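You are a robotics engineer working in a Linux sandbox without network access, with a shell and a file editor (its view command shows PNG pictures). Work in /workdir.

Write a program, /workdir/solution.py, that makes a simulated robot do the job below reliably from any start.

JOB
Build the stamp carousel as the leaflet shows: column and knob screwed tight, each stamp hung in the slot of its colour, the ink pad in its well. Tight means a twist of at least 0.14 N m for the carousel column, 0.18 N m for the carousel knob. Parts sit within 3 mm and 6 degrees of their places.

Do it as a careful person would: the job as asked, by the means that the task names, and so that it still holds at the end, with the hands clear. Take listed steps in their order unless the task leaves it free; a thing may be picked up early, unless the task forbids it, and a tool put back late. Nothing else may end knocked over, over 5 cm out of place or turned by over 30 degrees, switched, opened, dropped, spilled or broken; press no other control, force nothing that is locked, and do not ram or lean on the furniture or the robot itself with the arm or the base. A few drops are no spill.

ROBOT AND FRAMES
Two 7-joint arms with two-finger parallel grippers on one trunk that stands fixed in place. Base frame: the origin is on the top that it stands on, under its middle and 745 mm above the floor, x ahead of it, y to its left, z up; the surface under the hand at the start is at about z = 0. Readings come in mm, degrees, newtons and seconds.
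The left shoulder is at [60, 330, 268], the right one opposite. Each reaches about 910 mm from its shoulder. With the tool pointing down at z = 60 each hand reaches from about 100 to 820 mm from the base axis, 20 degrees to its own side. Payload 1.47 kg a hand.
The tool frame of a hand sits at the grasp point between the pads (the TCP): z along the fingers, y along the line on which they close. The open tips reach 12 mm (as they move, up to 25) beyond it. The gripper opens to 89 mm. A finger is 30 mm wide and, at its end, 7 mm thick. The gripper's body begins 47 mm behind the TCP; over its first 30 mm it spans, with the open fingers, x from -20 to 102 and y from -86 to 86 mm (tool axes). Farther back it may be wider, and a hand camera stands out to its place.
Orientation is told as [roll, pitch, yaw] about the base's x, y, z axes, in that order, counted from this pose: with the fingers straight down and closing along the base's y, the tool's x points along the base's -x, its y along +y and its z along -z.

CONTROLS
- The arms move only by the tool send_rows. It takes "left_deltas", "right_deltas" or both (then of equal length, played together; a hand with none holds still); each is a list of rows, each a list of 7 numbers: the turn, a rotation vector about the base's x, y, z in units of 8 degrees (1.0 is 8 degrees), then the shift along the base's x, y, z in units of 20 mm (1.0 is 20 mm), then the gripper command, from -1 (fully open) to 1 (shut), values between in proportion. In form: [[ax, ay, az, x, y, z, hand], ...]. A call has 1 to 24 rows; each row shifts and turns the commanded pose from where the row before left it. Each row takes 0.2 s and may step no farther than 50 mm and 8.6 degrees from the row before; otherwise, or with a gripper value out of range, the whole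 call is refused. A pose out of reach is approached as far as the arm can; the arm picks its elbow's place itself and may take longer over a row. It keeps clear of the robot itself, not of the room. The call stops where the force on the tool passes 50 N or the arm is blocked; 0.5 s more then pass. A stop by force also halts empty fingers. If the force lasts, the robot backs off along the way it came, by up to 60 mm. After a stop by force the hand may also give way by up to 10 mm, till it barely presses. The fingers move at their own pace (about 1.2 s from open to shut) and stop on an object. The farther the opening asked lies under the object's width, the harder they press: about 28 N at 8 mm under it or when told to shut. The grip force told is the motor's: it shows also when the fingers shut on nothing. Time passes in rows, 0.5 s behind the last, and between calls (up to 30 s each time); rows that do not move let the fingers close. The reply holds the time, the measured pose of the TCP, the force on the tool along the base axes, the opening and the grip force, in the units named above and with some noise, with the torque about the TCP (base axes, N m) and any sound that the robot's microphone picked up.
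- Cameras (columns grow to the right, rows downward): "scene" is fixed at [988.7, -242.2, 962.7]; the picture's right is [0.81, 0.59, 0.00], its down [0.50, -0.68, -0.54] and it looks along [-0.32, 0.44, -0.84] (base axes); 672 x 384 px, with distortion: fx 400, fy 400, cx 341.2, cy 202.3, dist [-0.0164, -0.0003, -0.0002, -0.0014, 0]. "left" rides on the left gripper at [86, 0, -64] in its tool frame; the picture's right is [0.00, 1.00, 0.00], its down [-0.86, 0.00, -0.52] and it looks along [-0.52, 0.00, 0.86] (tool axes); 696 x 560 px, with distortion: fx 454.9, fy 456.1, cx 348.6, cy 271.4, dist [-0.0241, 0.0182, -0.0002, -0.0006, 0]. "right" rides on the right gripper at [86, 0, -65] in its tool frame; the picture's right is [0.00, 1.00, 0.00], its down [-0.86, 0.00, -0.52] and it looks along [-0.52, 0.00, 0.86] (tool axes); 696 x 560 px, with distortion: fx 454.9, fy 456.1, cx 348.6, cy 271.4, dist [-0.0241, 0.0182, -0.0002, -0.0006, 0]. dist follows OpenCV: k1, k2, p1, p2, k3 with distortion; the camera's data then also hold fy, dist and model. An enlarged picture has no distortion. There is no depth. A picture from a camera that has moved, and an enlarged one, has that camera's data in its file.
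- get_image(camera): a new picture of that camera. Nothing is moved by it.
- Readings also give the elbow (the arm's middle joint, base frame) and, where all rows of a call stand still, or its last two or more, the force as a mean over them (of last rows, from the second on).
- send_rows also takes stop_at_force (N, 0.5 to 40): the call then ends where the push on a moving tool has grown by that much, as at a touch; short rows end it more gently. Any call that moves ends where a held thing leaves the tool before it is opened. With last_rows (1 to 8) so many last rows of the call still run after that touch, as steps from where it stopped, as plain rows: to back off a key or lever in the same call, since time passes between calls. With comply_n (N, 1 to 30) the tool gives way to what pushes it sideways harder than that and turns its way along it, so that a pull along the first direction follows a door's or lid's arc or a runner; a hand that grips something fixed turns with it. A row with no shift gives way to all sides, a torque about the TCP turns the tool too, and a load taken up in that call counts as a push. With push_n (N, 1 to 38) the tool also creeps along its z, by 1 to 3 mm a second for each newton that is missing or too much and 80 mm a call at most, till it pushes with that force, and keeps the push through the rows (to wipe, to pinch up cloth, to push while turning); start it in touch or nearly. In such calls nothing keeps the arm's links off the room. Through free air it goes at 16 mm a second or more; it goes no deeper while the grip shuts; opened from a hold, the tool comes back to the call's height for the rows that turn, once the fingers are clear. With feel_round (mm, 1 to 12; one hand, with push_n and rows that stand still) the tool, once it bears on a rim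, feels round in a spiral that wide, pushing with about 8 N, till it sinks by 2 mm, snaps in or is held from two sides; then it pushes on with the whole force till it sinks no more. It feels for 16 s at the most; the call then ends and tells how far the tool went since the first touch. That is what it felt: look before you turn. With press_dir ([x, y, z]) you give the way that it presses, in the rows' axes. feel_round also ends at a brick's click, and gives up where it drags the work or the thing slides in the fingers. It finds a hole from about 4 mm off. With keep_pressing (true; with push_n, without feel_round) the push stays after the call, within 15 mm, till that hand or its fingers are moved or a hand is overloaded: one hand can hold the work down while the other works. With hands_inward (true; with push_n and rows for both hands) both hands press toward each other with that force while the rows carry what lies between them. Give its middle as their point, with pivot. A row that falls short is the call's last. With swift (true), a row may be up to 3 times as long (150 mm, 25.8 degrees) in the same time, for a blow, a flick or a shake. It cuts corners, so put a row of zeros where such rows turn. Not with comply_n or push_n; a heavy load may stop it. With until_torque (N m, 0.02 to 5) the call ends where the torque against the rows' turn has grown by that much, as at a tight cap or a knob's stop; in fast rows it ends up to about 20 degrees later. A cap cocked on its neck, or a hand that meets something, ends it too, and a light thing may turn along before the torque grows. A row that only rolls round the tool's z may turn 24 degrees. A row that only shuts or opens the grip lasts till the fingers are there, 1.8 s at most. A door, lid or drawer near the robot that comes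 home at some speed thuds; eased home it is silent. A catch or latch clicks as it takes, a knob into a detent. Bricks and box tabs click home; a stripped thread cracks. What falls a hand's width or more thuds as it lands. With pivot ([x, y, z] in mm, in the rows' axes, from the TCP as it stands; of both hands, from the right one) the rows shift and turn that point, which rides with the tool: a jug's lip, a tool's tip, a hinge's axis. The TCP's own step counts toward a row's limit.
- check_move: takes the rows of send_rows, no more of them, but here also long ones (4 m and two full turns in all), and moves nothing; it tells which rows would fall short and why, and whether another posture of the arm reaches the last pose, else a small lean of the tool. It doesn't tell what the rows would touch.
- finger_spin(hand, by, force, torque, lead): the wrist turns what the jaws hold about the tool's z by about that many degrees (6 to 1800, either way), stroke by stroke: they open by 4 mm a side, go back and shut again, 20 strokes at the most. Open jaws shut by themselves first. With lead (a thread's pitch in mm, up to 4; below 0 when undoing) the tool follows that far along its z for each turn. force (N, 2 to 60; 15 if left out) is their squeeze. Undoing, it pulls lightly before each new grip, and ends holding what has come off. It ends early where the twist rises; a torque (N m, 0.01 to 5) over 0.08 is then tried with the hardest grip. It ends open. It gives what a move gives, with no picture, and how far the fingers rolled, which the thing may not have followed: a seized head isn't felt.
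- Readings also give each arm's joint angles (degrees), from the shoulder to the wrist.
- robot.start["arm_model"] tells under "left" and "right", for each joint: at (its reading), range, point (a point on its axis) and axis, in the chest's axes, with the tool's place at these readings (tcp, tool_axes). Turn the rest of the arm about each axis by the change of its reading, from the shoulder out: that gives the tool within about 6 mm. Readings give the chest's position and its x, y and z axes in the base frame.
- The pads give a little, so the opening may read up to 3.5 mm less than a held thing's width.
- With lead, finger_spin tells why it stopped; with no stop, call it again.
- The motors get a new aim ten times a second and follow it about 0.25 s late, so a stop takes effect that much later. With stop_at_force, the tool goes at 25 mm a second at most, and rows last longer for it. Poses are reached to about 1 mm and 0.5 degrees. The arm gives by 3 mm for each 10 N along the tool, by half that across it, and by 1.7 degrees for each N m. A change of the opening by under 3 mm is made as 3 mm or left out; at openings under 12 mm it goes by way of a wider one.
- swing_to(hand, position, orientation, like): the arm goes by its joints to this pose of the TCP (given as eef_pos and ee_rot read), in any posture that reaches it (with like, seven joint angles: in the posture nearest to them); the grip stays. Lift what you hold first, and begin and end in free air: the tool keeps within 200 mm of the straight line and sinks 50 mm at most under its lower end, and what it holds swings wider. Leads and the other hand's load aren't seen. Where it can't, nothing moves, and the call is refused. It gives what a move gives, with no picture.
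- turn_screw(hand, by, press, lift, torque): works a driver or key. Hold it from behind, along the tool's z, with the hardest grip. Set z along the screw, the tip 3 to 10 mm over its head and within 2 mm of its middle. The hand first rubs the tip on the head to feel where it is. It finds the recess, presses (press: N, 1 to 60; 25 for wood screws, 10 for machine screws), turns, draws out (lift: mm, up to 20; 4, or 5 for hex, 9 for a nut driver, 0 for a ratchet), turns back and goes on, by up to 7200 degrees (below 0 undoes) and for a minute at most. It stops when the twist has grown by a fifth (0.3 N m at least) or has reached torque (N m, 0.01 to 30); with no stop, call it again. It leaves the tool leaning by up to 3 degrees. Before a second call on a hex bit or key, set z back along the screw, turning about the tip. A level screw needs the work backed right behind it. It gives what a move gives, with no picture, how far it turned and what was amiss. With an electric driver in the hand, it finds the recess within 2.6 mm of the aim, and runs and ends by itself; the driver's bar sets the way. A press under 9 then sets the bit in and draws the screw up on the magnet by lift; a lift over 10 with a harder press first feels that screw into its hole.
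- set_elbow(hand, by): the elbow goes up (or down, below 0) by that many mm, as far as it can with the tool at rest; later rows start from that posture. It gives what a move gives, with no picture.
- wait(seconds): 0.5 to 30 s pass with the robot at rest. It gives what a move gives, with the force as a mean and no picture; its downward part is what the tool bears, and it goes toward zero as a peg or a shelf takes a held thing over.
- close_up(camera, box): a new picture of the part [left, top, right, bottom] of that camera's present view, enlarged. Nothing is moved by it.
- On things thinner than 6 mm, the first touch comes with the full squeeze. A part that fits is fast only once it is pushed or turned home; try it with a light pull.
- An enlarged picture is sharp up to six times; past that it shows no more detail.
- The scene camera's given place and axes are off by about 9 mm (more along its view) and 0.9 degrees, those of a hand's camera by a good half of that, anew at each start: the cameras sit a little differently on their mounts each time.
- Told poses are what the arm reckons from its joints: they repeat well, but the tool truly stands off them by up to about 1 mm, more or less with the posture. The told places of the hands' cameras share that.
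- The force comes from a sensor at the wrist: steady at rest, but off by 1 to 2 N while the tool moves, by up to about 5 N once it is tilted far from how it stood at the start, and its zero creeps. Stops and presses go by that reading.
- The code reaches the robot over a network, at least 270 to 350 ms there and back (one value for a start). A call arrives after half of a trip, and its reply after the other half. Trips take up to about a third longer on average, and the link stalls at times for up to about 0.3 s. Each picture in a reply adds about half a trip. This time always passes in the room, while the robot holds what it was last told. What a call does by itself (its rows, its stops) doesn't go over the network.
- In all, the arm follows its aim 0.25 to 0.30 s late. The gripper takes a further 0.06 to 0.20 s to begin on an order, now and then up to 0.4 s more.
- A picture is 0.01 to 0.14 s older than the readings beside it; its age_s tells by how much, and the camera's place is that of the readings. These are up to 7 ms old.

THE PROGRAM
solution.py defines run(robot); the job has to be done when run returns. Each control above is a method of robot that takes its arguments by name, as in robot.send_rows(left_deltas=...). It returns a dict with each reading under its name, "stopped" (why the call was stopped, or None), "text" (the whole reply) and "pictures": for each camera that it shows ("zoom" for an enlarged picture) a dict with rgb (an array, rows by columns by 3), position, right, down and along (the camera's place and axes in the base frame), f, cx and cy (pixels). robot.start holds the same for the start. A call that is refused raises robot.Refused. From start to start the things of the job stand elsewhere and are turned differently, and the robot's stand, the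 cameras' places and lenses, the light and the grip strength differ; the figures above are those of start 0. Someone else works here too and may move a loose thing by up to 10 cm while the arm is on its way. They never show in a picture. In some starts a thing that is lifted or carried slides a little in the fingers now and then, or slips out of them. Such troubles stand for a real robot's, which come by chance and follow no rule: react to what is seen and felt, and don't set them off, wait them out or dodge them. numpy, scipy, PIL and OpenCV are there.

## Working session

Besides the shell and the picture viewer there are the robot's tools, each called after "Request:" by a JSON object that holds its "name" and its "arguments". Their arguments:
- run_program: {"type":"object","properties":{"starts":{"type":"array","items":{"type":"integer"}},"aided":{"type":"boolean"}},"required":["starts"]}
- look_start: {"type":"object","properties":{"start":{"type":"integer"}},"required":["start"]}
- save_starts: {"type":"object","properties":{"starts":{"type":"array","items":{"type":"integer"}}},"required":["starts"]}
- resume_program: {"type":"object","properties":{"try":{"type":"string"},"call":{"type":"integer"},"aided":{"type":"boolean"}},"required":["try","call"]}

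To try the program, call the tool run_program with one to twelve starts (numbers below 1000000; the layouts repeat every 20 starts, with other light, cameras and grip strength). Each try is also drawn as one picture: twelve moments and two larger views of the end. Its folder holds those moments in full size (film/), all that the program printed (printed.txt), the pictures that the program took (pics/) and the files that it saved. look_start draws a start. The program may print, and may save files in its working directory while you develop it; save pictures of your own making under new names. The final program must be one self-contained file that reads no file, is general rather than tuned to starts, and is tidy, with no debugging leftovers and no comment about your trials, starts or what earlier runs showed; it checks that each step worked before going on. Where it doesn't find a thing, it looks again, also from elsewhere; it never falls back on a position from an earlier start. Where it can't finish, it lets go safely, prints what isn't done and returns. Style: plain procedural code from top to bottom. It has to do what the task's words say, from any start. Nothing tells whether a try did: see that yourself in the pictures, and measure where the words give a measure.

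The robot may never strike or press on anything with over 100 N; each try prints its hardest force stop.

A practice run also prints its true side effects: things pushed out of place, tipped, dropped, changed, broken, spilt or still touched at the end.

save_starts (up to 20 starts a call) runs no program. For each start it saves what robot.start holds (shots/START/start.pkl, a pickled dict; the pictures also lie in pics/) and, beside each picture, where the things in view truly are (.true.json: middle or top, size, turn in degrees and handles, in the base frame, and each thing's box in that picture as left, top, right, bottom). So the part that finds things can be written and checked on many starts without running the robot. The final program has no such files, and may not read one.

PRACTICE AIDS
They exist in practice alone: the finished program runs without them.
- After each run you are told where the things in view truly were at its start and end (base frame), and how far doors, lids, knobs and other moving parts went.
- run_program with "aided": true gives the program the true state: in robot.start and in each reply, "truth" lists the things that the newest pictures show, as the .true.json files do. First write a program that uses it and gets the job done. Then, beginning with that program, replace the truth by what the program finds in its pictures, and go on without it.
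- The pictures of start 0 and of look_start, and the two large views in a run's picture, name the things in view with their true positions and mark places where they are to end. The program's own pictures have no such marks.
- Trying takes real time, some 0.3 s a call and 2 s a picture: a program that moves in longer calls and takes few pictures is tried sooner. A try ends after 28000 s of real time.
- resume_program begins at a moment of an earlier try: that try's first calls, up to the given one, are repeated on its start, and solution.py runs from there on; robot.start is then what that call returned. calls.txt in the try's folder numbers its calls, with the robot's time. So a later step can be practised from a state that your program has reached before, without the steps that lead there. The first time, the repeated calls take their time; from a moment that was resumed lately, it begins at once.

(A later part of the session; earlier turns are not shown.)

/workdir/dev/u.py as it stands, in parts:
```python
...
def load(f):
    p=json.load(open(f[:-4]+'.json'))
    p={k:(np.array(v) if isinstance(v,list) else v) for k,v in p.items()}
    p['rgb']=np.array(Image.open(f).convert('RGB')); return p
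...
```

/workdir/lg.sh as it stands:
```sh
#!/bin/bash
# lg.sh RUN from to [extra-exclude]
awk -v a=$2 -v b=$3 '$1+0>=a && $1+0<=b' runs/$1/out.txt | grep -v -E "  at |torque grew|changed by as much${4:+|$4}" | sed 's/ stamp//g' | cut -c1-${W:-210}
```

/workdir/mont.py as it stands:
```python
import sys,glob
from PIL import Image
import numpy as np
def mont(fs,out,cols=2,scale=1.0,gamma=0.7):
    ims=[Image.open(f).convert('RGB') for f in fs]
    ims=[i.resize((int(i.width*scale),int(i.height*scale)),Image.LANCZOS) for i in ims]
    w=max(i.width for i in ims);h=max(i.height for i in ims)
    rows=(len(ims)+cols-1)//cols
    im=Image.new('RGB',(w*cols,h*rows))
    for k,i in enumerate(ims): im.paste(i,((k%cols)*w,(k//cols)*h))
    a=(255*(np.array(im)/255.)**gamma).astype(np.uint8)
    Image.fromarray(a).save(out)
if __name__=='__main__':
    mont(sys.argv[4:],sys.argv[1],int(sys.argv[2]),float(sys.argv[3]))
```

```bash
cd /workdir && cat dev/p2.py dev/p3.py
```

```text
# ---------------------------------------------------------------- pictures

CAMERA_ON_TOOL = np.array([86.0, 0.0, -64.0])
WOOD = np.array([150.0, 120.0, 80.0])  # pictures are balanced so that the table shows this colour


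def make_view(hand, picture):
    """A picture without distortion, with what is needed to project into it."""
    lens = np.array([[picture["f"], 0.0, picture["cx"]],
                     [0.0, picture.get("fy", picture["f"]), picture["cy"]], [0.0, 0.0, 1.0]])
    rgb = picture["rgb"].astype(np.float32)
    if picture.get("dist") is not None:
        maps = cv2.initUndistortRectifyMap(lens, np.array(picture["dist"], float), None, lens,
                                           rgb.shape[1::-1], cv2.CV_32FC1)
        rgb = cv2.remap(rgb, *maps, cv2.INTER_LINEAR, borderMode=cv2.BORDER_REPLICATE)
        state["lens"] = lens, rgb.shape[1::-1]
    if hand not in state["gain"]:
        state["gain"][hand] = white_balance(rgb)
    return {"hand": hand, "rgb": rgb * state["gain"][hand], "lens": lens,
            "place": np.array(picture["position"], float),
            "axes": np.array([picture["right"], picture["down"], picture["along"]], float),
            "tool": tool_pose(hand), "opening": reading(hand, "opening")}


def white_balance(rgb):
    """The gains that give the wood, which fills most of the picture, its usual colour."""
    pixels = cv2.blur(rgb[:rgb.shape[0] * 3 // 5], (5, 5))[::4, ::4].reshape(-1, 3) + 1.0
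    pixels = pixels[pixels.sum(1) > np.percentile(pixels.sum(1), 55)]
    return (WOOD / np.median(pixels, axis=0)).astype(np.float32)


def camera_of(view):
    """The camera's place and axes, corrected for how it sits on its mount."""
    mount = state["mount"][view["hand"]]
    return view["place"] + mount[:3] @ view["axes"], turn(mount[3:]).T @ view["axes"]


def project(view, points):
    place, axes = camera_of(view)
    seen = (points - place) @ axes.T @ view["lens"].T
    return seen[..., :2] / np.maximum(seen[..., 2:], 1.0)


def sight_line(view, pixel):
    place, axes = camera_of(view)
    return place, unit(np.linalg.solve(view["lens"], [*pixel, 1.0]) @ axes)


def point_at_height(view, pixel, height):
    place, direction = sight_line(view, pixel)
    return place + direction * (height - place[2]) / min(direction[2], -0.05)


def pixel_size(view, point):
    place, axes = camera_of(view)
    return max((point - place) @ axes[2], 20.0) / view["lens"][0, 0]


def in_picture(view, pixels, margin=3.0):
    return ((pixels >= margin) & (pixels < np.array(view["rgb"].shape[1::-1]) - 1 - margin)).all(-1)


def look(hand, point=None, half=None):
    """Takes a picture with the hand's camera, enlarged round a point if one is given."""
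    if point is not None:
        pos, rot = tool_pose(hand)
        lens, size = state["lens"]
        now = {"hand": hand, "lens": lens, "place": pos + rot @ CAMERA_ON_TOOL,
               "axes": np.array([[0, 1, 0], [-0.8556, 0, -0.5176], [-0.5176, 0, 0.8556]]) @ rot.T}
        radius = np.clip(half / pixel_size(now, point), 47.0, None)
        if radius < 0.45 * size[1]:
            middle = np.clip(project(now, point), radius, np.array(size) - radius)
            box = [int(v) for v in (*(middle - radius), *(middle + radius))]
            return make_view(hand, order("close_up", camera=hand, box=box)["pictures"]["zoom"])
    return make_view(hand, order("get_image", camera=hand)["pictures"][hand])


# ---------------------------------------------------------------- the parts' edges

def polygon_edges(corners, height, spacing, eye=None):
    """Points and directions along a level polygon; with an eye, only on its sides that face away."""
    points, directions = [np.zeros((0, 3))], [np.zeros((0, 3))]
    for a, b in zip(corners, np.roll(corners, -1, axis=0)):
        side = flat(b - a)
        if eye is None or np.cross(side, flat(eye[:2] - a))[2] > 0:
            count = max(2, int(np.linalg.norm(side) / spacing))
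            points.append([*a, height] + np.linspace(0, 1, count + 2)[1:-1, None] * side)
            directions.append(np.tile(unit(side), (count, 1)))
    return np.vstack(points), np.vstack(directions)


def tube_edges(tubes, eye, spacing):
    """Points and directions along the rims and the side outlines of stacked tubes."""
    points, directions = [], []
    rims = {(z, r) for low, high, inner, outer in tubes for z in (low, high) for r in (inner, outer)}
    for height, radius in sorted(rims):
        if radius > 0:
            angles = np.linspace(0, 2 * np.pi, max(16, int(6.3 * radius / spacing)), endpoint=False)
            x, y = np.cos(angles), np.sin(angles)
            points.append(np.array([radius * x, radius * y, np.full(len(x), height)]).T)
            directions.append(np.array([-y, x, 0 * x]).T)
    steep = np.hypot(*eye[:2]) / np.linalg.norm(eye)
    for low, high, _, radius in tubes:
        heights = np.linspace(low, high, max(2, int(steep * (high - low) / spacing)) + 2)[1:-1]
        spread = np.degrees(np.arccos(min(radius / (np.hypot(*eye[:2]) + 1e-6), 1.0)))
        for side in (-spread, spread):
            points.append(radius * heading(bearing(eye) + side) + heights[:, None] * UP)
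            directions.append(np.tile(UP, (len(heights), 1)))
    return np.vstack(points), np.vstack(directions)


def wheel_patch(slot):
    corners = np.array([[19.8, -6.7], [44.4, -15.3], [44.4, 15.3], [19.8, 6.7]])
    return corners @ turn(UP * 45.0 * slot)[:2, :2].T


def hidden_by(thing, points, eye):
    """Which points a part hides from the eye."""
    start = (points - thing["pos"]) @ thing["rot"]
    ray = unit(eye - points) @ thing["rot"]
    hidden = np.zeros(len(points), bool)
    reach = np.r_[np.arange(0.5, 6.0, 0.7), np.arange(6.0, 60.0, 2.0), np.arange(60.0, 170.0, 4.0)]
    x, y, height = start.T[..., None] + ray.T[..., None] * reach
    radius = np.sqrt(x * x + y * y)
    if thing["kind"] == "pad":
        return ((np.abs(x) < PAD_HALF[0]) & (np.abs(y) < PAD_HALF[1]) & (height > 0) & (height < PAD_TOP - 1.0)).any(1)
    plate = [(0, PLATE_TOP, 6.3, WHEEL_RADIUS)] if thing["kind"] == "wheel" else []
    for low, high, inner, outer in TUBES.get(thing["kind"], []) + plate:
        hidden |= ((height > low + 0.03) & (height < high - 0.03)
                   & (radius >= inner * 1.003) & (radius < outer - 0.03)).any(1)
    return hidden


def hidden_by_fingers(view, points):
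    pos, rot = view["tool"]
    ends = (points - pos) @ rot
    rays = CAMERA_ON_TOOL - ends
    shares = np.clip((np.linspace(-16.5, 16.5, 8) - ends[:, :1]) / np.maximum(rays[:, :1], 1.0), 0.0, 1.0)
    samples = ends[:, None] + rays[:, None] * shares[..., None]
    return ((np.abs(samples[..., 0]) < 17.0) & (samples[..., 2] < tip_length(view["opening"]) + 1.5)
            & (np.abs(np.abs(samples[..., 1]) - view["opening"] / 2 - 20.0) < 20.0)).any(1)


def visible_edges(thing, view, spacing, blockers=()):
    """Points on the thing's edges that the view should show, and their directions, in its frame."""
    place = camera_of(view)[0]
    eye = (place - thing["pos"]) @ thing["rot"]
    if thing["kind"] == "base":
        edges = [polygon_edges(rectangle(0, BASE_HALF), BASE_TOP, 4 * spacing, eye),
                 polygon_edges(rectangle(WELL, WELL_HALF), BASE_TOP, 4 * spacing)]
    elif thing["kind"] == "pad":
        edges = [polygon_edges(rectangle(0, LABEL_HALF), PAD_TOP, 2 * spacing),
                 polygon_edges(rectangle(0, PAD_HALF), PAD_TOP - 1.0, 2 * spacing, eye)]
    elif thing["kind"] == "leaflet":
        corner, slope = np.array([0.0, LEAFLET_HALF, 0.0]), np.insert(LEAFLET_TOP, 1, 0.0)
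        edges = [(np.linspace(start, start + side, 40), np.tile(unit(side), (40, 1)))
                 for start, side in ((-corner, 2 * corner), (-corner, slope), (corner, slope))]
    else:
        edges = [tube_edges(TUBES[thing["kind"]], eye, spacing)]
    if thing["kind"] == "wheel":
        edges += [polygon_edges(wheel_patch(slot), PLATE_TOP, 3 * spacing) for slot in range(8)]
    own_points, directions = (np.vstack(part) for part in zip(*edges))
    points = thing["pos"] + own_points @ thing["rot"].T
    hidden = hidden_by_fingers(view, points) | ~in_picture(view, project(view, points))
    for blocker in (thing, *blockers):
        hidden |= hidden_by(blocker, points, place)
    return own_points[~hidden], directions[~hidden]


def edge_normals(view, points, directions):
    pixels = project(view, points)
    along = unit(project(view, points + 0.1 * directions) - pixels)
    return pixels, along[:, ::-1] * [-1.0, 1.0]


# ---------------------------------------------------------------- fitting a model to pictures

def nearest_edges(view, pixels, normals, reach):
    """How far along its normal each pixel has an edge (pixels), and how clear that is (0 to 1)."""
    step = 0.5 if reach <= 5 else 1.0 if reach <= 14 else 2.0
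    if step not in view:
        view[step] = cv2.GaussianBlur(view["rgb"], (0, 0), 0.4 + step)
    offsets = step * np.arange(-int(reach / step) - 3, int(reach / step) + 4)
    profile = 0.0
    for side in (-3 * step, 0.0, 3 * step):
        grid = (pixels + side * normals[:, ::-1] * [1, -1])[:, None] + offsets[:, None] * normals[:, None]
        profile = profile + cv2.remap(view[step], grid.astype(np.float32), None, cv2.INTER_LINEAR,
                                      borderMode=cv2.BORDER_REPLICATE) / 3.0
    slope = np.linalg.norm(profile[:, 4:] - profile[:, :-4], axis=2)
    slope /= 0.5 + profile[:, 2:-2].mean(2) / 200.0
    offsets = offsets[2:-2]
    left, middle, right = slope[:, :-2], slope[:, 1:-1], slope[:, 2:]
    merit = np.sqrt(middle) * ((middle >= left) & (middle > right))
    best = np.argmax(merit * np.exp(-(offsets[1:-1] / reach) ** 2), axis=1)
    a, b, c, merit = (v[np.arange(len(best)), best] for v in (left, middle, right, merit))
    fine = np.clip(0.5 * (a - c) / np.minimum(a - 2 * b + c, -1e-6), -0.5, 0.5)
    return offsets[1:-1][best] + fine * step, np.clip((merit ** 2 - 4.0) / 12.0, 0.0, 1.0)


def edge_pulls(thing, view, edges, reach):
    """For each edge point: how the poses of thing and camera move it, its miss, weight and match."""
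    size = pixel_size(view, thing["pos"])
    levers, directions = (part @ thing["rot"].T for part in edges)
    pixels, normals = edge_normals(view, thing["pos"] + levers, directions)
    span = max(reach / size, 1.5)
    miss, clear = nearest_edges(view, pixels, normals, span)
    place, axes = camera_of(view)
    seen = (thing["pos"] + levers - place) @ axes.T
    pull = np.column_stack([normals, -(normals * seen[:, :2]).sum(1) / seen[:, 2]]) * view["lens"][0, 0] / seen[:, 2:]
    return (np.hstack([pull @ axes, np.radians(np.cross(levers, pull @ axes))]),
            -np.hstack([pull, np.radians(np.cross(seen, pull))]), miss,
            clear / (1.0 + (miss / (0.4 * span)) ** 2) / (1.0 + 0.3 * span) ** 2,
            (clear > 0.2) & (np.abs(miss) < max(1.0, 0.5 / size)))


def fit(thing, views, reaches, pos_spread, rot_spread, frame=np.eye(3), blockers=(), calibrate=None):
    """Moves the model onto the edges in the views; returns it with the share of edges that match.

    The edges are sought ever nearer (reaches, mm). The spreads tell how far the thing may lie
    from the given pose, along the axes of frame. With calibrate, that hand's camera is fitted too.
    """
    first = thing
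    prior = np.r_[np.ones(3) * pos_spread, np.ones(3) * rot_spread, 6.0, 6.0, 12.0, 0.7, 0.7, 0.7] ** -2
    for reach in reaches:
        outlines = [(view, visible_edges(thing, view, 1.3, blockers)) for view in views]
        outlines = [(view, edges) for view, edges in outlines if len(edges[0]) >= 5]
        if not outlines:
            return thing, 0.0
        for _ in range(4):
            by_thing, by_camera, misses, weights, matched = map(np.concatenate, zip(
                *(edge_pulls(thing, view, edges, reach) for view, edges in outlines)))
            rows = np.hstack([by_thing[:, :3] @ frame, by_thing[:, 3:] @ frame, by_camera * bool(calibrate)])
            away = np.concatenate([(thing["pos"] - first["pos"]) @ frame,
                                   turn_vector(thing["rot"] @ first["rot"].T) @ frame,
                                   state["mount"].get(calibrate, np.zeros(6))])
            change = np.linalg.solve(rows.T * weights @ rows + np.diag(prior), rows.T * weights @ misses - prior * away)
            thing = moved(thing, frame @ change[:3], frame @ change[3:6], about=thing["pos"])
            if calibrate:
                state["mount"][calibrate] = state["mount"][calibrate] + change[6:]
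            if np.abs(change).max() < 0.05 * reach:
                break
    return thing, float(matched.mean())


# ---------------------------------------------------------------- colours

# Hue from, hue to, least and greatest saturation, least and greatest brightness.
SHADES = {
    "red": (-10, 11, 0.58, 1, 50, 999), "orange": (12, 31, 0.72, 1, 70, 999),
    "yellow": (37, 58, 0.72, 1, 70, 999), "green": (100, 150, 0.42, 1, 35, 999),
    "teal": (158, 198, 0.47, 1, 35, 999), "blue": (206, 240, 0.47, 1, 35, 999),
    "purple": (252, 298, 0.38, 1, 35, 999), "pink": (318, 356, 0.28, 0.7, 75, 999),
    "brass": (20, 54, 0.7, 1, 45, 999), "steel": (0, 360, 0, 0.26, 70, 999),
    "wood": (16, 42, 0.3, 0.85, 40, 999), "slate": (70, 250, 0, 0.45, 12, 85),
    "cream": (22, 52, 0.12, 0.5, 55, 999), "paper": (0, 360, 0, 0.32, 90, 999),
}
BRASS = ("ring", "sleeve", "knob")
# What a thing is first seen by: a shade, where that is on it, and its least and greatest length.
MARKS = {
    "base": [("slate", (0, 0, BASE_TOP), 235, 330)],
    "column": [("steel", (0, 0, 110), 4, 45), ("steel", (0, 0, 49.6), 8, 30)],
    "ring": [("brass", (0, 0, 4), 22, 48)],
    "wheel": [("teal", (0, 33, PLATE_TOP), 18, 45), ("pink", (-23, -23, PLATE_TOP), 18, 45)],
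    "sleeve": [("brass", (0, 0, 8), 15, 45)],
    "dish": [("hole", (0, 0, 4), 3, 11)],
    "knob": [("brass", (0, 0, 23), 20, 65)],
    "stamp": [(None, (0, 0, 49), 15, 50)],
    "pad": [("blue", (0, 0, PAD_TOP), 45, 95)],
}
# How things rest, as (tilt, height of what they rest on): as laid out, and after a fall.
USUAL_RESTS = {"base": [(0, 0)], "ring": [(0, 6), (0, 17)], "dish": [(0, 0), (0, 8)]}
OTHER_RESTS = {"dish": [(11, 0), (0, 18), (180, 4)], "column": [(92, 8)], "sleeve": [(90, 8), (0, 18)],
               "knob": [(180, 4), (180, 18), (78, 8), (0, 18)], "stamp": [(94, 6), (47, 2), (0, 18), (180, 8)]}
CLUTTER_TOP = 32.0  # the height allowed for at the edge of whatever else stands on the table
GRID = np.moveaxis(np.mgrid[220.0:830.0:2.0, -400.0:880.0:2.0], 0, -1)  # the table within reach


def shade_mask(view, shade):
    if "hsv" not in view:
        view["hsv"] = cv2.cvtColor(cv2.GaussianBlur(view["rgb"], (0, 0), 0.8), cv2.COLOR_RGB2HSV)
    if shade == "hole":
        value = view["hsv"][..., 2]
        return (value < 0.72 * cv2.morphologyEx(value, cv2.MORPH_CLOSE, np.ones((19, 19)))).astype(np.uint8)
    if shade not in view:
        first, last, dull, vivid, dark, bright = SHADES[shade]
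        hue, saturation, value = cv2.split(view["hsv"])
        view[shade] = (((hue - first) % 360 <= last - first) & (saturation >= dull) & (saturation <= vivid)
                       & (value >= dark) & (value <= bright)).astype(np.uint8)
    return view[shade]


def painted_parts(thing):
    """The thing's parts of a sure shade, as (shade, convex pieces)."""
    kind = thing["kind"]
    if kind == "base":
        return [("slate", [prism(rectangle(0, BASE_HALF), 0, BASE_TOP)])]
    if kind == "pad":
        return [("blue", [prism(rectangle(0, LABEL_HALF), PAD_TOP, PAD_TOP)])]
    if kind == "wheel":
        return [(colour, [prism(wheel_patch(slot), PLATE_TOP, PLATE_TOP)]) for slot, colour in enumerate(COLOURS)]
    if kind == "stamp":
        return [(thing["name"].split()[0], pieces(kind)[-1:])]
    return [] if kind == "column" else [("brass" if kind in BRASS else "cream", pieces(kind))]


def silhouette(view, thing, convex_pieces):
    mask = np.zeros(view["rgb"].shape[:2], np.uint8)
    place, axes = camera_of(view)
    for corners in convex_pieces:
        corners = thing["pos"] + corners @ thing["rot"].T
        corners = corners[(corners - place) @ axes[2] > 15.0]
        if len(corners):
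            cv2.fillConvexPoly(mask, cv2.convexHull((project(view, corners) * 4).astype(np.int32)), 1, shift=2)
    return mask


def grown(mask, pixels):
    return cv2.dilate(mask, np.ones((2 * int(pixels) + 1,) * 2, np.uint8))


def colour_match(thing, view):
    """How well the thing's painted parts fill patches of their shade (1 at best)."""
    scores = []
    for shade, convex_pieces in painted_parts(thing):
        inside = silhouette(view, thing, convex_pieces)
        left, top, width, height = cv2.boundingRect(inside)
        rim = int(4.0 / pixel_size(view, thing["pos"])) + 1
        box = np.s_[max(top - rim, 0):top + height + rim, max(left - rim, 0):left + width + rim]
        inside, seen = inside[box], shade_mask(view, shade)[box]
        scores.append((inside & seen).sum() / (1.0 + (inside | (seen & grown(inside, rim))).sum()))
    return float(np.mean(scores)) if scores else 0.75


# ---------------------------------------------------------------- finding things

def from_above(view, image, height):
    """The image as it falls on the table's grid at this height."""
    pixels = project(view, np.dstack([GRID, np.full(GRID.shape[:2], height)]))
    return cv2.remap(image, pixels.astype(np.float32), None, cv2.INTER_LINEAR)


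def covered(view, names):
    """The pixels that the fingers and the named things take up."""
    pos, rot = view["tool"]
    mask = silhouette(view, {"pos": pos, "rot": rot},
                      [prism(rectangle(middle[:2], half[:2]), middle[2] - half[2], middle[2] + half[2])
                       for middle, half in zip(*hand_boxes(view["opening"]))][:8])
    for name in names:
        mask |= silhouette(view, things[name], pieces(things[name]["kind"]))
    return grown(mask, 3)


def sightings(view, shade, shortest, longest, height, taken):
    """Patches of a shade and length outside the taken pixels, as (pixel, bearing of the long side)."""
    mask = cv2.morphologyEx(shade_mask(view, shade) & (1 - taken), cv2.MORPH_CLOSE, np.ones((3, 3)))
    mask = cv2.morphologyEx(mask, cv2.MORPH_OPEN, np.ones((3, 3) if longest < 200 else (9, 9)))
    found = []
    for contour in cv2.findContours(mask, cv2.RETR_EXTERNAL, cv2.CHAIN_APPROX_SIMPLE)[0]:
        outline = np.array([point_at_height(view, p[0], height)[:2] for p in cv2.convexHull(contour)])
        middle, sides, angle = cv2.minAreaRect(outline.astype(np.float32))
        if shortest <= max(sides) <= longest and min(sides) > 0.4 * shortest:
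            found.append((project(view, np.array([*middle, height])), angle + 90.0 * (sides[1] > sides[0])))
    return found


def guesses(name, view, rests, taken):
    """For each patch in the view, the poses at rest in which the thing would explain it."""
    kind = name.split()[-1]
    for shade, mark, shortest, longest in MARKS[kind]:
        for pixel, angle in sightings(view, shade or name.split()[0], shortest, longest, mark[2], taken):
            group = []
            for tilt, ground in rests:
                yaws = ({"base": [angle, angle + 180], "pad": [angle + 90]}.get(kind, [0])
                        if tilt % 180 == 0 and kind != "wheel" else range(0, 360, 15))
                for yaw in yaws:
                    rot = turn(UP * yaw) @ turn([0, tilt, 0])
                    height = ground - lowest(new_thing(name, np.zeros(3), rot)) + (rot @ mark)[2]
                    group.append(new_thing(name, point_at_height(view, pixel, height) - rot @ mark, rot))
            spot = point_at_height(view, pixel, 15.0)
            if group and (GRID[0, 0] < spot[:2]).all() and (spot[:2] < GRID[-1, -1]).all():
                yield group


def shows(view, thing):
    """Whether the view holds the whole thing, with little in front of it."""
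    corners = corners_of(thing)
    if not in_picture(view, project(view, corners)).all() or hidden_by_fingers(view, corners).mean() > 0.2:
        return False
    inside = silhouette(view, thing, pieces(thing["kind"]))
    return (inside & covered(view, others_than(thing["name"]))).sum() < 0.3 * inside.sum()


def others_than(name):
    """The things whose places are sure and that may hide this one."""
    return [other for other in things if name != "base" and other not in (name, "base", *state["doubtful"])]


def may_lean(thing):
    return thing["kind"] in ("wheel", "dish", "pad") or 15.0 < tilt_of(thing) < 165.0


def settle(thing, views, reaches, rise=4.0):
    """Fits a thing that rests on the table or a board; returns it with a score (1 at best)."""
    lean = 6.0 if may_lean(thing) else 0.4
    if thing["kind"] == "base":
        thing, match = fit(thing, views, (20, 12, 6, 3, 1.5), (20, 20, 0.01), (0.01, 0.01, 6))
    else:
        thing, match = fit(thing, views, reaches, (6, 6, rise), (lean, lean, 8))
    if lowest(thing) < -1.5:
        sight = middle_of(thing) - camera_of(views[0])[0]
        thing = moved(thing, -sight * lowest(thing) / sight[2])
        thing, match = fit(thing, views, reaches[-2:], (6, 6, 0.05), (lean, lean, 8))
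    return thing, match * (0.25 + np.mean([colour_match(thing, view) for view in views]))


def by_score(result):
    return result[1]


def polish(thing, views, reaches=(3, 1.5), rise=4.0, enough=0.75):
    """Settles the thing again from nearby poses, as long as that gives a better score."""
    best, last = settle(thing, views, reaches, rise), -1.0
    while last + 0.03 < best[1] < enough:
        thing, last = best
        mark = thing["pos"] + thing["rot"] @ MARKS[thing["kind"]][0][1]
        sight = unit(mark - camera_of(views[0])[0])
        starts = [moved(thing, by=sight * rise * step) for step in (-2.2, -1.1, 1.1, 2.2) if rise > 1.0]
        if may_lean(thing):
            starts += [moved(thing, turned=axis * 7.0, about=mark) for axis in (*np.eye(3), *-np.eye(3))]
        best = max([best] + [settle(start, views, reaches, rise) for start in starts], key=by_score)
    return best


def best_pose(name, views, rests):
    """The pose of this thing that the views bear out best, with its score."""
    rough = []
    for view in views:
        for group in guesses(name, view, rests, covered(view, others_than(name))):
            tints = [colour_match(guess, view) for guess in group]
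            group = [settle(guess, [view], (4, 2.5), 0.1) for guess, tint in zip(group, tints)
                     if tint > max(0.3, max(tints) - 0.25)]
            rough += [(*polish(thing, [view], rise=0.1, enough=0.6), view)
                      for thing, score in sorted(group, key=by_score)[-3:] if score > 0.2]
    best = (None, 0.0)
    for thing, score, view in sorted(rough, key=by_score, reverse=True)[:4]:
        if score > best[1] - 0.1:
            near = [view] + sorted((v for v in views if v is not view and shows(v, thing)),
                                   key=lambda v: pixel_size(v, thing["pos"]))[:2]
            thing, score = polish(thing, near, enough=0.9)
            afloat = max(abs(lowest(thing) - BASE_TOP / 2) - BASE_TOP / 2 - 3.0, 0.0)
            refuted = sum(np.linalg.norm(thing["pos"] - pos) < 20.0 for pos in state["refuted"].get(name, []))
            best = max(best, (thing, score - 0.05 * afloat - 0.12 * refuted), key=by_score)
    return best


def accept(thing, score=1.0):
    """Takes a newly found pose as true; what is built on the base goes with the base."""
    note("found", thing, score, against_truth(thing))  #DBG
    if thing["name"] == "base":
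        for name in state["placed"]:
            things[name] = in_room(relative(things[name], things["base"]["pos"], things["base"]["rot"]),
                                   thing["pos"], thing["rot"])
    things[thing["name"]] = thing
    state["doubtful"].discard(thing["name"])


def find(names, views, least=0.4):
    """Finds these things in the views, the clearest first; returns the names of those not found."""
    found = {}
    for name in names:
        found[name] = best_pose(name, views, USUAL_RESTS.get(name, [(0, 4)]))
        if found[name][1] > (0.7 if name in BRASS else max(least, 0.5)):
            accept(*found.pop(name))
    for name in found:
        rests = OTHER_RESTS.get(name.split()[-1], [])
        thing, score = best_pose(name, views, rests)
        found[name] = max(found[name], (thing, score - 0.05), key=by_score)
    while found and max(found.values(), key=by_score)[1] > least:
        name = max(found, key=lambda name: found[name][1])
        accept(*found.pop(name))
        for other, (thing, _) in found.items():
            if thing and np.linalg.norm(middle_of(thing) - middle_of(things[name])) < 20.0:
                rests = USUAL_RESTS.get(other, [(0, 4)]) + OTHER_RESTS.get(thing["kind"], [])
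                found[other] = best_pose(other, views, rests)
    if found: note("not found", list(found.items()))  #DBG
    return list(found)


def find_leaflet(views):
    """Finds the leaflet by its lower edge, where its paper meets the table."""
    seen, paper = 1e-3, 0.0
    for view in views:
        free = 1 - covered(view, things)
        seen = seen + from_above(view, free.astype(np.float32), 0.0)
        paper = paper + from_above(view, (free & shade_mask(view, "paper")).astype(np.float32), 0.0)
    best = (0.3, None)
    for yaw in range(-30, 31, 2):
        ahead, across = np.einsum("ij,ikl->jkl", turn(UP * yaw)[:2, :2], np.mgrid[-130:131:2, -220:221:2])
        kernel = (np.abs(ahead) < 12.0) * (np.abs(across) < LEAFLET_HALF) * -np.sign(ahead)
        answer = cv2.filter2D(paper / seen, -1, kernel / (kernel > 0).sum(), borderType=cv2.BORDER_CONSTANT)
        if answer.max() > best[0]:
            best = (answer.max(), new_thing("leaflet", [*GRID.reshape(-1, 2)[answer.argmax()], 0.0], turn(UP * yaw)))
    if best[1]:
        things["leaflet"], match = fit(best[1], views, (12, 6, 3, 1.5), (5, 15, 0.01), (0.01, 0.01, 2))
        note("leaflet", best, things["leaflet"], match)  #DBG


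# ---------------------------------------------------------------- the table's map

def map_ground(view):
    """Adds to the map where the view shows the table, where that is bare, and where it has a step."""
    free = (1 - covered(view, things)).astype(np.float32)
    level = cv2.GaussianBlur(np.log(view["rgb"].sum(2) + 30.0), (0, 0), 1.3)
    slope = np.hypot(cv2.Sobel(level, -1, 1, 0), cv2.Sobel(level, -1, 0, 1)) / 8.0
    wood = free * shade_mask(view, "wood")
    state["ground"] = state["ground"] + np.dstack([
        from_above(view, free, CLUTTER_TOP - 8.0), from_above(view, wood, CLUTTER_TOP - 8.0),
        from_above(view, wood, BOARD_TOP), from_above(view, wood * np.minimum(slope, 0.03), BOARD_TOP)])


def review(view):
    """Checks that the loose things in the view are where they were, and seeks those that are not."""
    for name, thing in things.items():
        if name not in ("base", "leaflet", *state["placed"]) and shows(view, thing):
            if polish(thing, [view], enough=0.4)[1] < 0.36:
                note("doubt", thing, polish(thing, [view], enough=0.4), against_truth(thing))  #DBG
                state["doubtful"].add(name)
    find(sorted(state["doubtful"] - {"base"}), [view], least=0.5)
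    map_ground(view)
```

```bash
cd /workdir && cat pic.py | head -30; python3 pic.py 021_start19 v/a.png 3 0.7 122 123 166 && grep -h " base <" runs/021_start*/out.txt | cut -c1-150
```

```text
"""pic.py RUN out cols scale calls...: montage of the pictures taken in these calls"""
import sys,pickle,glob,os,subprocess
d='/workdir/runs/'+sys.argv[1]; L=pickle.load(open(d+'/log.pkl','rb'))
files=[f for f in sorted(glob.glob(d+'/pics/*.png'),key=lambda f:int(os.path.basename(f).split('_')[0])) if not os.path.basename(f).startswith('000')]
m={}
for i,(n,k,rd,tr,p) in enumerate(L['log']):
    if n in('get_image','close_up') and files: m[i+1]=files.pop(0)
subprocess.run(['python3','/workdir/mont.py',*sys.argv[2:5],*[m[min(m,key=lambda c:abs(c-int(a)))] for a in sys.argv[5:]]])
44 120s base <base [541.6 200.0 0.0] t0.0>-123 y13.6> 0.97 [0.3 -0.4 0.0]
150 351s base <base [541.6 200.1 0.0] t0.0>-131 y13.5> 0.63 [0.3 0.6 0.0]
198 442s base <base [541.1 199.8 0.0] t0.0>-129 y13.5> 0.98 [0.4 0.0 -0.0]
598 1266s base <base [540.9 199.5 0.0] t0.0>-144 y13.7> 0.89 [-0.2 0.3 0.0]
45 130s base <base [587.4 252.7 -0.0] t0.0>-21 y179.0> 0.82 [-0.1 0.0 -0.0]
121 293s base <base [587.2 252.2 -0.0] t0.0>-22 y179.1> 0.32 [-1.1 -0.3 -0.0]
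165 415s base <base [587.2 252.0 0.0] t0.0>-118 y178.8> 0.51 [-0.5 1.5 0.0]
183 451s base <base [589.8 253.2 0.0] t0.0>-94 y178.9> 0.60 [2.6 1.2 -0.0]
605 1313s base <base [588.0 253.0 0.0] t0.0>-72 y179.0> 0.76 [-0.3 0.6 0.0]
44 132s base <base [559.5 245.0 -0.0] t0.7>-113 y-142.6> 0.74 [0.7 -0.7 -0.0]
123 305s base <base [559.9 246.3 -0.0] t0.7>-113 y-142.8> 0.18 [0.3 0.1 -0.0]
166 424s base <base [558.0 244.4 0.0] t0.1>-49 y-142.6> 0.09 [1.4 0.1 -0.0]
228 605s base <base [558.1 245.9 -0.0] t0.0>-72 y-142.9> 0.34 [1.7 1.1 0.0]
45 132s base <base [594.8 227.5 -0.0] t0.0>-105 y-92.7> 0.98 [0.0 0.1 0.0]
198 467s base <base [595.1 227.5 -0.0] t0.0>-107 y-92.8> 0.48 [0.4 -0.0 -0.0]
232 533s base <base [594.6 227.4 0.0] t0.0>-117 y-92.8> 0.99 [-0.4 0.0 0.0]
606 1307s base <base [594.3 228.4 0.0] t0.0>-135 y-92.7> 0.80 [-0.0 0.9 0.0]
44 120s base <base [535.7 252.7 0.0] t0.0>-11 y-131.6> 0.96 [-0.2 -0.5 0.0]
121 298s base <base [536.0 252.9 0.0] t0.0>-17 y-131.6> 0.47 [-0.1 -0.1 -0.0]
44 126s base <base [565.0 257.5 -0.0] t1.0>-98 y76.9> 0.63 [1.3 0.7 0.0]
173 403s base <base [563.4 257.6 -0.0] t1.0>-99 y76.5> 0.58 [-1.7 0.1 0.0]
195 449s base <base [564.9 257.8 -0.0] t1.0>-98 y76.9> 0.19 [1.5 0.2 0.0]
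267 651s base <base [564.0 254.5 -0.0] t0.0>-161 y76.8> 0.31 [-1.9 0.1 -0.0]
341 860s base <base [564.4 257.3 -0.0] t0.0>-177 y76.9> 0.36 [-1.5 3.2 -0.0]
```

View /workdir/v/a.png

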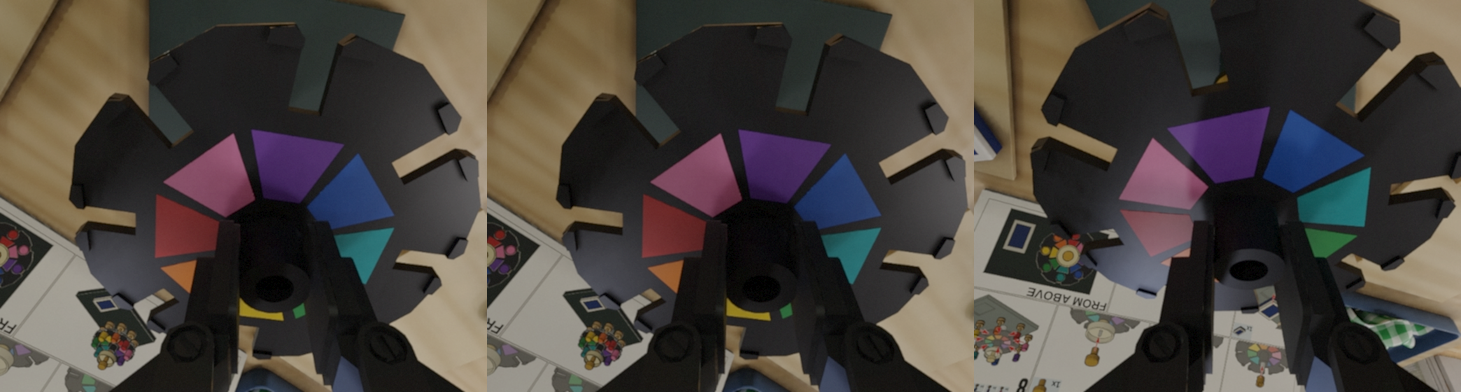

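```bash
cd /workdir && cat > calls.py <<'EOF'
"""calls.py RUN a b: the calls with readings"""
import sys,pickle,numpy as np
L=pickle.load(open('/workdir/runs/'+sys.argv[1]+'/log.pkl','rb'))['log']
np.set_printoptions(precision=1,suppress=True)
for i in range(int(sys.argv[2]),min(int(sys.argv[3]),len(L))+1):
    n,k,rd,tr,p=L[i-1]
    h='right' if 'right_deltas' in k or k.get('hand')=='right' or k.get('camera')=='right' else 'left'
    rows=k.get(h+'_deltas'); s=''
    if rows:
        r=np.array(rows); s='n%d d%s t%s g%.0f'%(len(r),np.round(r[:,3:6].sum(0)*20).astype(int),np.round(r[:,:3].sum(0)*8).astype(int),(1-r[-1,6])*44.5)
    o={a:b for a,b in k.items() if 'deltas' not in a and a not in('hand','camera','box')}
    print(i,'%.0f'%rd['time'],n[:6],h[0],s,o or '','->',np.array(rd[h+'_eef_pos']),np.round(rd[h+'_ee_rot']).astype(int),'F',np.array(rd[h+'_wrist_force']),'o',rd[h+'_opening'],rd[h+'_grip_force'],(rd['stopped'] or '')[:40])
EOF
python3 calls.py 021_start19 117 150 | grep -v "get_im\|close_"; grep -n "thud" runs/021_start*/out.txt | cut -c1-200
```

```text
117 295 send_r l n1 d[0 0 0] t[0 0 0] g0  -> [ 481.6 -174.2   43.2] [ 0  0 90] F [ 0.  -0.1  0.4] o 23.6 26.4 
118 296 send_r l n3 d[ 0  0 30] t[0 0 0] g0  -> [ 481.2 -174.9   73.2] [ 0  0 90] F [-0.4  0.2 -1. ] o 23.6 26.8 
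119 298 send_r l n3 d[ 0  0 45] t[0 0 0] g0  -> [ 481.2 -173.8  117.7] [ 0  0 90] F [-0.2  0.4 -1. ] o 23.6 27.0 
120 304 send_r l n24 d[114 447  76] t[  0   0 137] g0  -> [594.6 272.1 194.9] [   0    0 -133] F [-0.2  0.4 -0.7] o 23.6 26.5 
121 305 send_r l n1 d[0 0 0] t[0 0 0] g0  -> [594.4 272.  194.6] [   0    0 -133] F [-0.1  0.3 -0.9] o 23.6 26.6 
124 307 send_r l n1 d[0 0 0] t[0 0 0] g0  -> [594.4 272.1 194.6] [   0    0 -133] F [-0.1  0.2 -1. ] o 23.6 26.9 
125 309 send_r l n4 d[ 0  0 45] t[0 0 0] g0  -> [594.7 272.6 240.3] [   0    0 -133] F [-0.2  0.3 -1.2] o 23.6 27.0 
126 310 send_r l n3 d[-10  18  55] t[ 0  0 13] g0  -> [584.7 291.1 295.7] [   0    0 -119] F [ 0.   0.3 -1. ] o 23.6 26.5 
128 316 send_r l n19 d[-16 -96   0] t[  -1    0 -140] g0  -> [568.3 195.4 294.9] [  0   0 101] F [-0.2  0.5 -1.3] o 23.6 26.5 
130 320 send_r l n11 d[52 65  5] t[ 0  0 79] g0  -> [620.8 260.  300.6] [  0   0 180] F [-0.1  0.2 -1.3] o 23.6 27.2 
132 325 send_r l n13 d[ -81 -100   29] t[  0   0 -90] g0  -> [539.9 160.3 329. ] [ 0  0 90] F [-0.5  0.5 -1.1] o 23.6 26.8 
134 331 send_r l n24 d[  0 180   1] t[  0   0 180] g0  -> [540.6 340.  328.6] [  0   0 -90] F [ 0.   0.3 -0.9] o 23.6 26.9 
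136 335 send_r l n10 d[  19 -340  -29] t[0 0 0] g0  -> [560.4  -0.8 300.2] [  0   0 -90] F [ 0.   0.5 -1.1] o 23.6 26.8 
138 346 send_r l n24 d[-10 501  20] t[   0    0 -180] g0  -> [548.8 501.1 320.7] [ 0  0 90] F [-0.5  0.5 -0.7] o 23.2 26.9 
140 356 send_r l n13 d[ 51  39 -21] t[ 0  0 90] g0  -> [600.8 539.8 300.9] [   0    0 -180] F [-0.3  0.5 -1.2] o 23.2 26.7 
142 363 send_r l n5 d[-101  -60   -1] t[ 0  0 19] g89  -> [499.1 479.8 299.5] [   0    0 -161] F [-0.2  0.8 -0.2] o 88.4 0.0 
143 366 send_r r n13 d[240 360   0] t[ 0  0 25] g89  -> [ 619.7 -119.9  299.8] [  0   0 180] F [ 0.   0.  -0.3] o 88.8 0.0 
145 375 send_r r n13 d[-240 -360    0] t[  0   0 -25] g89  -> [ 379.3 -480.1  300.2] [  0   0 155] F [ 0.   0.4 -0.2] o 88.8 0.0 
146 378 send_r l n10 d[ 41 220  20] t[ 0  0 71] g89  -> [539.4 700.2 320.5] [  0   0 -90] F [-0.5  0.4 -0.3] o 88.4 0.1 
148 388 send_r l n13 d[  53 -429 -127] t[  0   0 -43] g89  -> [592.5 271.4 193.3] [   0    0 -133] F [-0.4  0.9 -0.7] o 88.4 0.0 
150 391 send_r l n1 d[0 0 0] t[0 0 0] g0  -> [592.5 271.6 193.2] [   0    0 -133] F [-0.5  0.9 -0.6] o 0.0 22.0 
runs/021_start0/out.txt:256:397 855s    >> send_rows heard: thud | stopped in row 11 (left hand): the held thing left the tool; the commanded pose is now the measured one
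runs/021_start10/out.txt:119:140 357s    >> send_rows heard: thud
runs/021_start19/out.txt:125:142 363s    >> send_rows heard: thud
runs/021_start19/out.txt:209:185 481s    >> send_rows heard: thud
runs/021_start19/out.txt:342:247 672s    >> send_rows heard: thud
runs/021_start7/out.txt:252:389 854s    >> send_rows heard: thud | stopped in row 13 (left hand): the held thing left the tool; the commanded pose is now the measured one
runs/021_start7/out.txt:300:454 980s    >> send_rows heard: thud | stopped in row 15 (left hand): the held thing left the tool; the commanded pose is now the measured one
runs/021_start9/out.txt:164:214 506s    >> send_rows heard: thud
runs/021_start9/out.txt:165:215 510s    >> send_rows heard: thud
runs/021_start9/out.txt:285:287 714s    >> send_rows heard: thud
runs/021_start9/out.txt:405:360 924s    >> send_rows heard: thud
```

```bash
cd /workdir && ./lg.sh 021_start4 44 175 "found|stroke" | cut -c1-230; ./lg.sh 021_start0 44 125 "found|stroke" | cut -c1-230;  ./lg.sh 021_start9 44 150 "found|stroke" | cut -c1-230
```

```text
44 132s held <column [-0.5 -0.0 88.8] t179.3>-179 y-58.5> 0.88 was <column [0.2 -0.1 87.4] t179.8>123 y-58.5> E[-0.8 0.9 -0.2] t1 y47.0
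45 132s base <base [594.8 227.5 -0.0] t0.0>-105 y-92.7> 0.98 [0.0 0.1 0.0]
47 138s lowered 4.48 -0.02 [-0.1 -0.3 -2.1] E[-0.7 0.7 -0.5] t0 y47.0
51 143s in place? <column [597.1 272.8 24.1] t0.5>-32 y-92.7> 0.87 0.75 1.19 [0.2 0.3 6.1] E[0.5 0.5 0.6] t0 y47.0
95 252s twists [0.0 7.2 8.0 13.0 18.5 12.1 8.2 9.9 20.4 25.5] rest -0.04 -0.01 T[597.0, 272.0, 78.0] y55.0 t0
97 254s in place? <column [597.6 272.8 22.1] t0.2>100 y-92.3> 0.96 0.75 0.71 [0.6 0.3 4.1] E[0.5 1.0 3.6] t0 y55.0
97 254s TROUBLE the column is not screwed down
101 264s in place? <column [597.3 272.6 19.4] t0.3>-28 y-92.7> 0.86 0.75 0.37 [0.3 0.1 1.4] E[0.5 0.5 0.9] t0 y55.0
119 304s twists [0.0 20.5 21.2] rest -0.02 0.00 T[597.0, 272.0, 78.0] y48.0 t0
121 306s in place? <column [597.0 272.7 22.1] t0.4>114 y-92.9> 0.97 0.75 0.26 [0.1 0.2 4.1] E[-0.1 1.1 3.6] t0 y48.0
121 306s TROUBLE the column is not screwed down
125 314s in place? <column [597.1 272.4 19.8] t0.3>-31 y-92.7> 0.87 0.75 0.18 [0.2 -0.1 1.8] E[0.4 0.2 1.3] t0 y48.0
143 356s twists [0.0 32.1 29.9] rest -0.06 -0.01 T[597.0, 272.0, 78.0] y48.0 t0
145 358s in place? <column [597.1 272.9 22.1] t0.3>124 y-92.7> 0.94 0.75 0.47 [0.2 0.4 4.1] E[-0.0 1.1 3.6] t0 y48.0
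145 358s TROUBLE the column is not screwed down
149 366s in place? <column [597.6 272.6 20.2] t0.3>-25 y-92.7> 0.86 0.75 0.68 [0.7 0.1 2.2] E[0.9 0.5 1.7] t0 y48.0
159 387s    >> set_elbow left hand out of reach, approached as far as the arm can: row 1
168 409s twists [0.0 26.2 23.2] rest -0.03 -0.04 T[597.0, 272.0, 78.0] y48.0 t0
170 411s in place? <column [597.3 272.9 21.0] t0.2>135 y-92.7> 0.92 0.75 0.62 [0.4 0.5 3.0] E[0.2 1.1 2.5] t0 y48.0
170 411s plan ring direct left [0 8 30 3] 0 1.99 [589.8 21.2 44.2] [120.00 [0.0 -0.2 0.0]]
173 416s seen <ring [590.1 20.8 17.5] t0.2>-164 y0.4> 1.15 was <ring [589.8 21.2 18.4] t0.2>-168 y0.3> E[0.1 0.8 0.5] t0 y0.0
44 120s base <base [541.6 200.0 0.0] t0.0>-123 y13.6> 0.97 [0.3 -0.4 0.0]
47 127s lowered 11.35 6.85 [0.3 -0.6 -2.1] E[0.1 0.3 -2.7] t1 y-27.0
48 133s    >> send_rows the left tool went since the first touch: [-4.5, 0.3, -9.5] | stopped in row 4 (left hand): it sank and bears again, or is held from two sides; the commanded pose is now the measured one
49 135s lowered 1.74 -2.76 [1.2 -0.2 -2.5] E[-0.1 0.2 -3.3] t0 y-26.0
53 139s in place? <column [497.5 189.1 24.2] t0.5>-60 y13.3> 0.81 0.75 1.31 [-0.3 -0.4 6.2] E[1.8 -0.4 0.7] t0 y-26.0
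93 235s twists [0.0 8.0 12.4 13.3 19.5 23.3] rest 0.03 0.04 T[496.0, 189.0, 78.0] y-17.0 t0
95 237s in place? <column [496.2 189.8 22.4] t0.2>-50 y13.4> 0.82 0.75 1.68 [-1.6 0.3 4.4] E[0.3 0.6 3.9] t0 y-17.0
95 237s TROUBLE the column is not screwed down
99 245s in place? <column [498.0 189.4 21.3] t0.8>-43 y13.2> 0.87 0.75 0.15 [0.1 0.0 3.3] E[2.6 -0.1 2.8] t0 y-17.0
118 288s twists [0.0 18.9 23.7] rest 0.06 0.04 T[496.0, 189.0, 78.0] y-19.0 t0
120 290s in place? <column [495.9 190.0 19.6] t0.7>-33 y13.6> 0.66 0.75 2.03 [-1.9 0.6 1.6] E[0.5 0.6 1.1] t0 y-19.0
120 290s plan ring direct left [0 8 30 3] 0 2.27 [590.6 20.3 45.3] [90.00 [0.0 0.1 -0.0]]
123 296s seen <ring [590.3 19.7 17.8] t0.1>-58 y0.0> 1.15 was <ring [590.6 20.4 19.5] t0.1>-20 y0.0> E[0.3 -0.3 0.8] t0 y0.0
44 126s base <base [565.0 257.5 -0.0] t1.0>-98 y76.9> 0.63 [1.3 0.7 0.0]
47 134s lowered 13.94 9.44 [-0.3 0.5 -1.9] E[1.1 1.2 -0.1] t2 y-23.0
48 140s    >> send_rows the left tool went since the first touch: [-0.8, 0.1, 0.0] | stopped in row 4 (left hand): it sank and bears again, or is held from two sides; the commanded pose is now the measured one
49 142s lowered 5.03 0.53 [0.5 0.3 -2.0] E[1.3 1.0 0.0] t0 y-22.0
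53 146s in place? <column [553.7 216.5 23.4] t2.5>-88 y76.9> 0.37 0.75 3.25 [-1.0 3.1 6.1] E[0.8 0.9 -0.2] t0 y-22.0
55 149s in place? <column [552.2 216.5 23.1] t3.1>-64 y77.0> 0.42 0.75 4.04 [-2.6 3.1 5.9] E[0.6 0.7 -0.5] t0 y-22.0
57 153s in place? <column [552.2 211.3 18.0] t0.9>-6 y77.0> 0.44 0.75 3.31 [-2.5 -2.1 0.8] E[0.1 -1.8 -5.5] t0 y-22.0
60 161s in place? <column [553.9 213.3 23.8] t0.8>-62 y76.9> 0.67 0.75 1.23 [-0.9 -0.2 6.6] E[1.3 -0.5 0.3] t0 y-22.0
107 274s twists [0.0 8.4 9.4 8.2 6.1 5.9 2.6 12.1 13.4 16.3 17.6 18.4 19.9] rest 0.01 -0.01 T[553.0, 213.0, 78.0] y-20.0 t0
109 276s in place? <column [553.6 214.1 23.2] t1.5>-73 y77.0> 0.33 0.75 1.41 [-1.2 0.7 5.9] E[1.0 -0.4 4.7] t0 y-20.0
111 281s in place? <column [554.9 215.3 21.7] t1.6>-105 y76.9> 0.49 0.75 1.88 [0.1 1.9 4.4] E[1.5 0.7 3.1] t0 y-20.0
111 281s TROUBLE the column is not screwed down
115 286s in place? <column [555.0 215.4 21.3] t1.6>-107 y76.9> 0.51 0.75 2.02 [0.2 2.0 4.1] E[1.5 0.8 2.8] t0 y-20.0
132 323s twists [0.0 22.0 28.6] rest -0.00 0.01 T[553.0, 213.0, 78.0] y-23.0 t0
134 325s in place? <column [553.8 213.3 18.0] t0.9>-83 y76.8> 0.32 0.75 1.01 [-1.0 -0.1 0.8] E[0.9 -0.7 -0.5] t0 y-23.0
136 331s in place? <column [554.8 215.2 21.6] t1.4>-98 y76.9> 0.51 0.75 1.75 [0.0 1.7 4.4] E[1.6 0.7 3.1] t0 y-23.0
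136 331s TROUBLE the column is not screwed down
140 336s in place? <column [554.8 214.3 21.3] t0.5>-115 y76.9> 0.59 0.75 0.86 [0.0 0.9 4.0] E[1.6 0.8 2.8] t0 y-23.0
```

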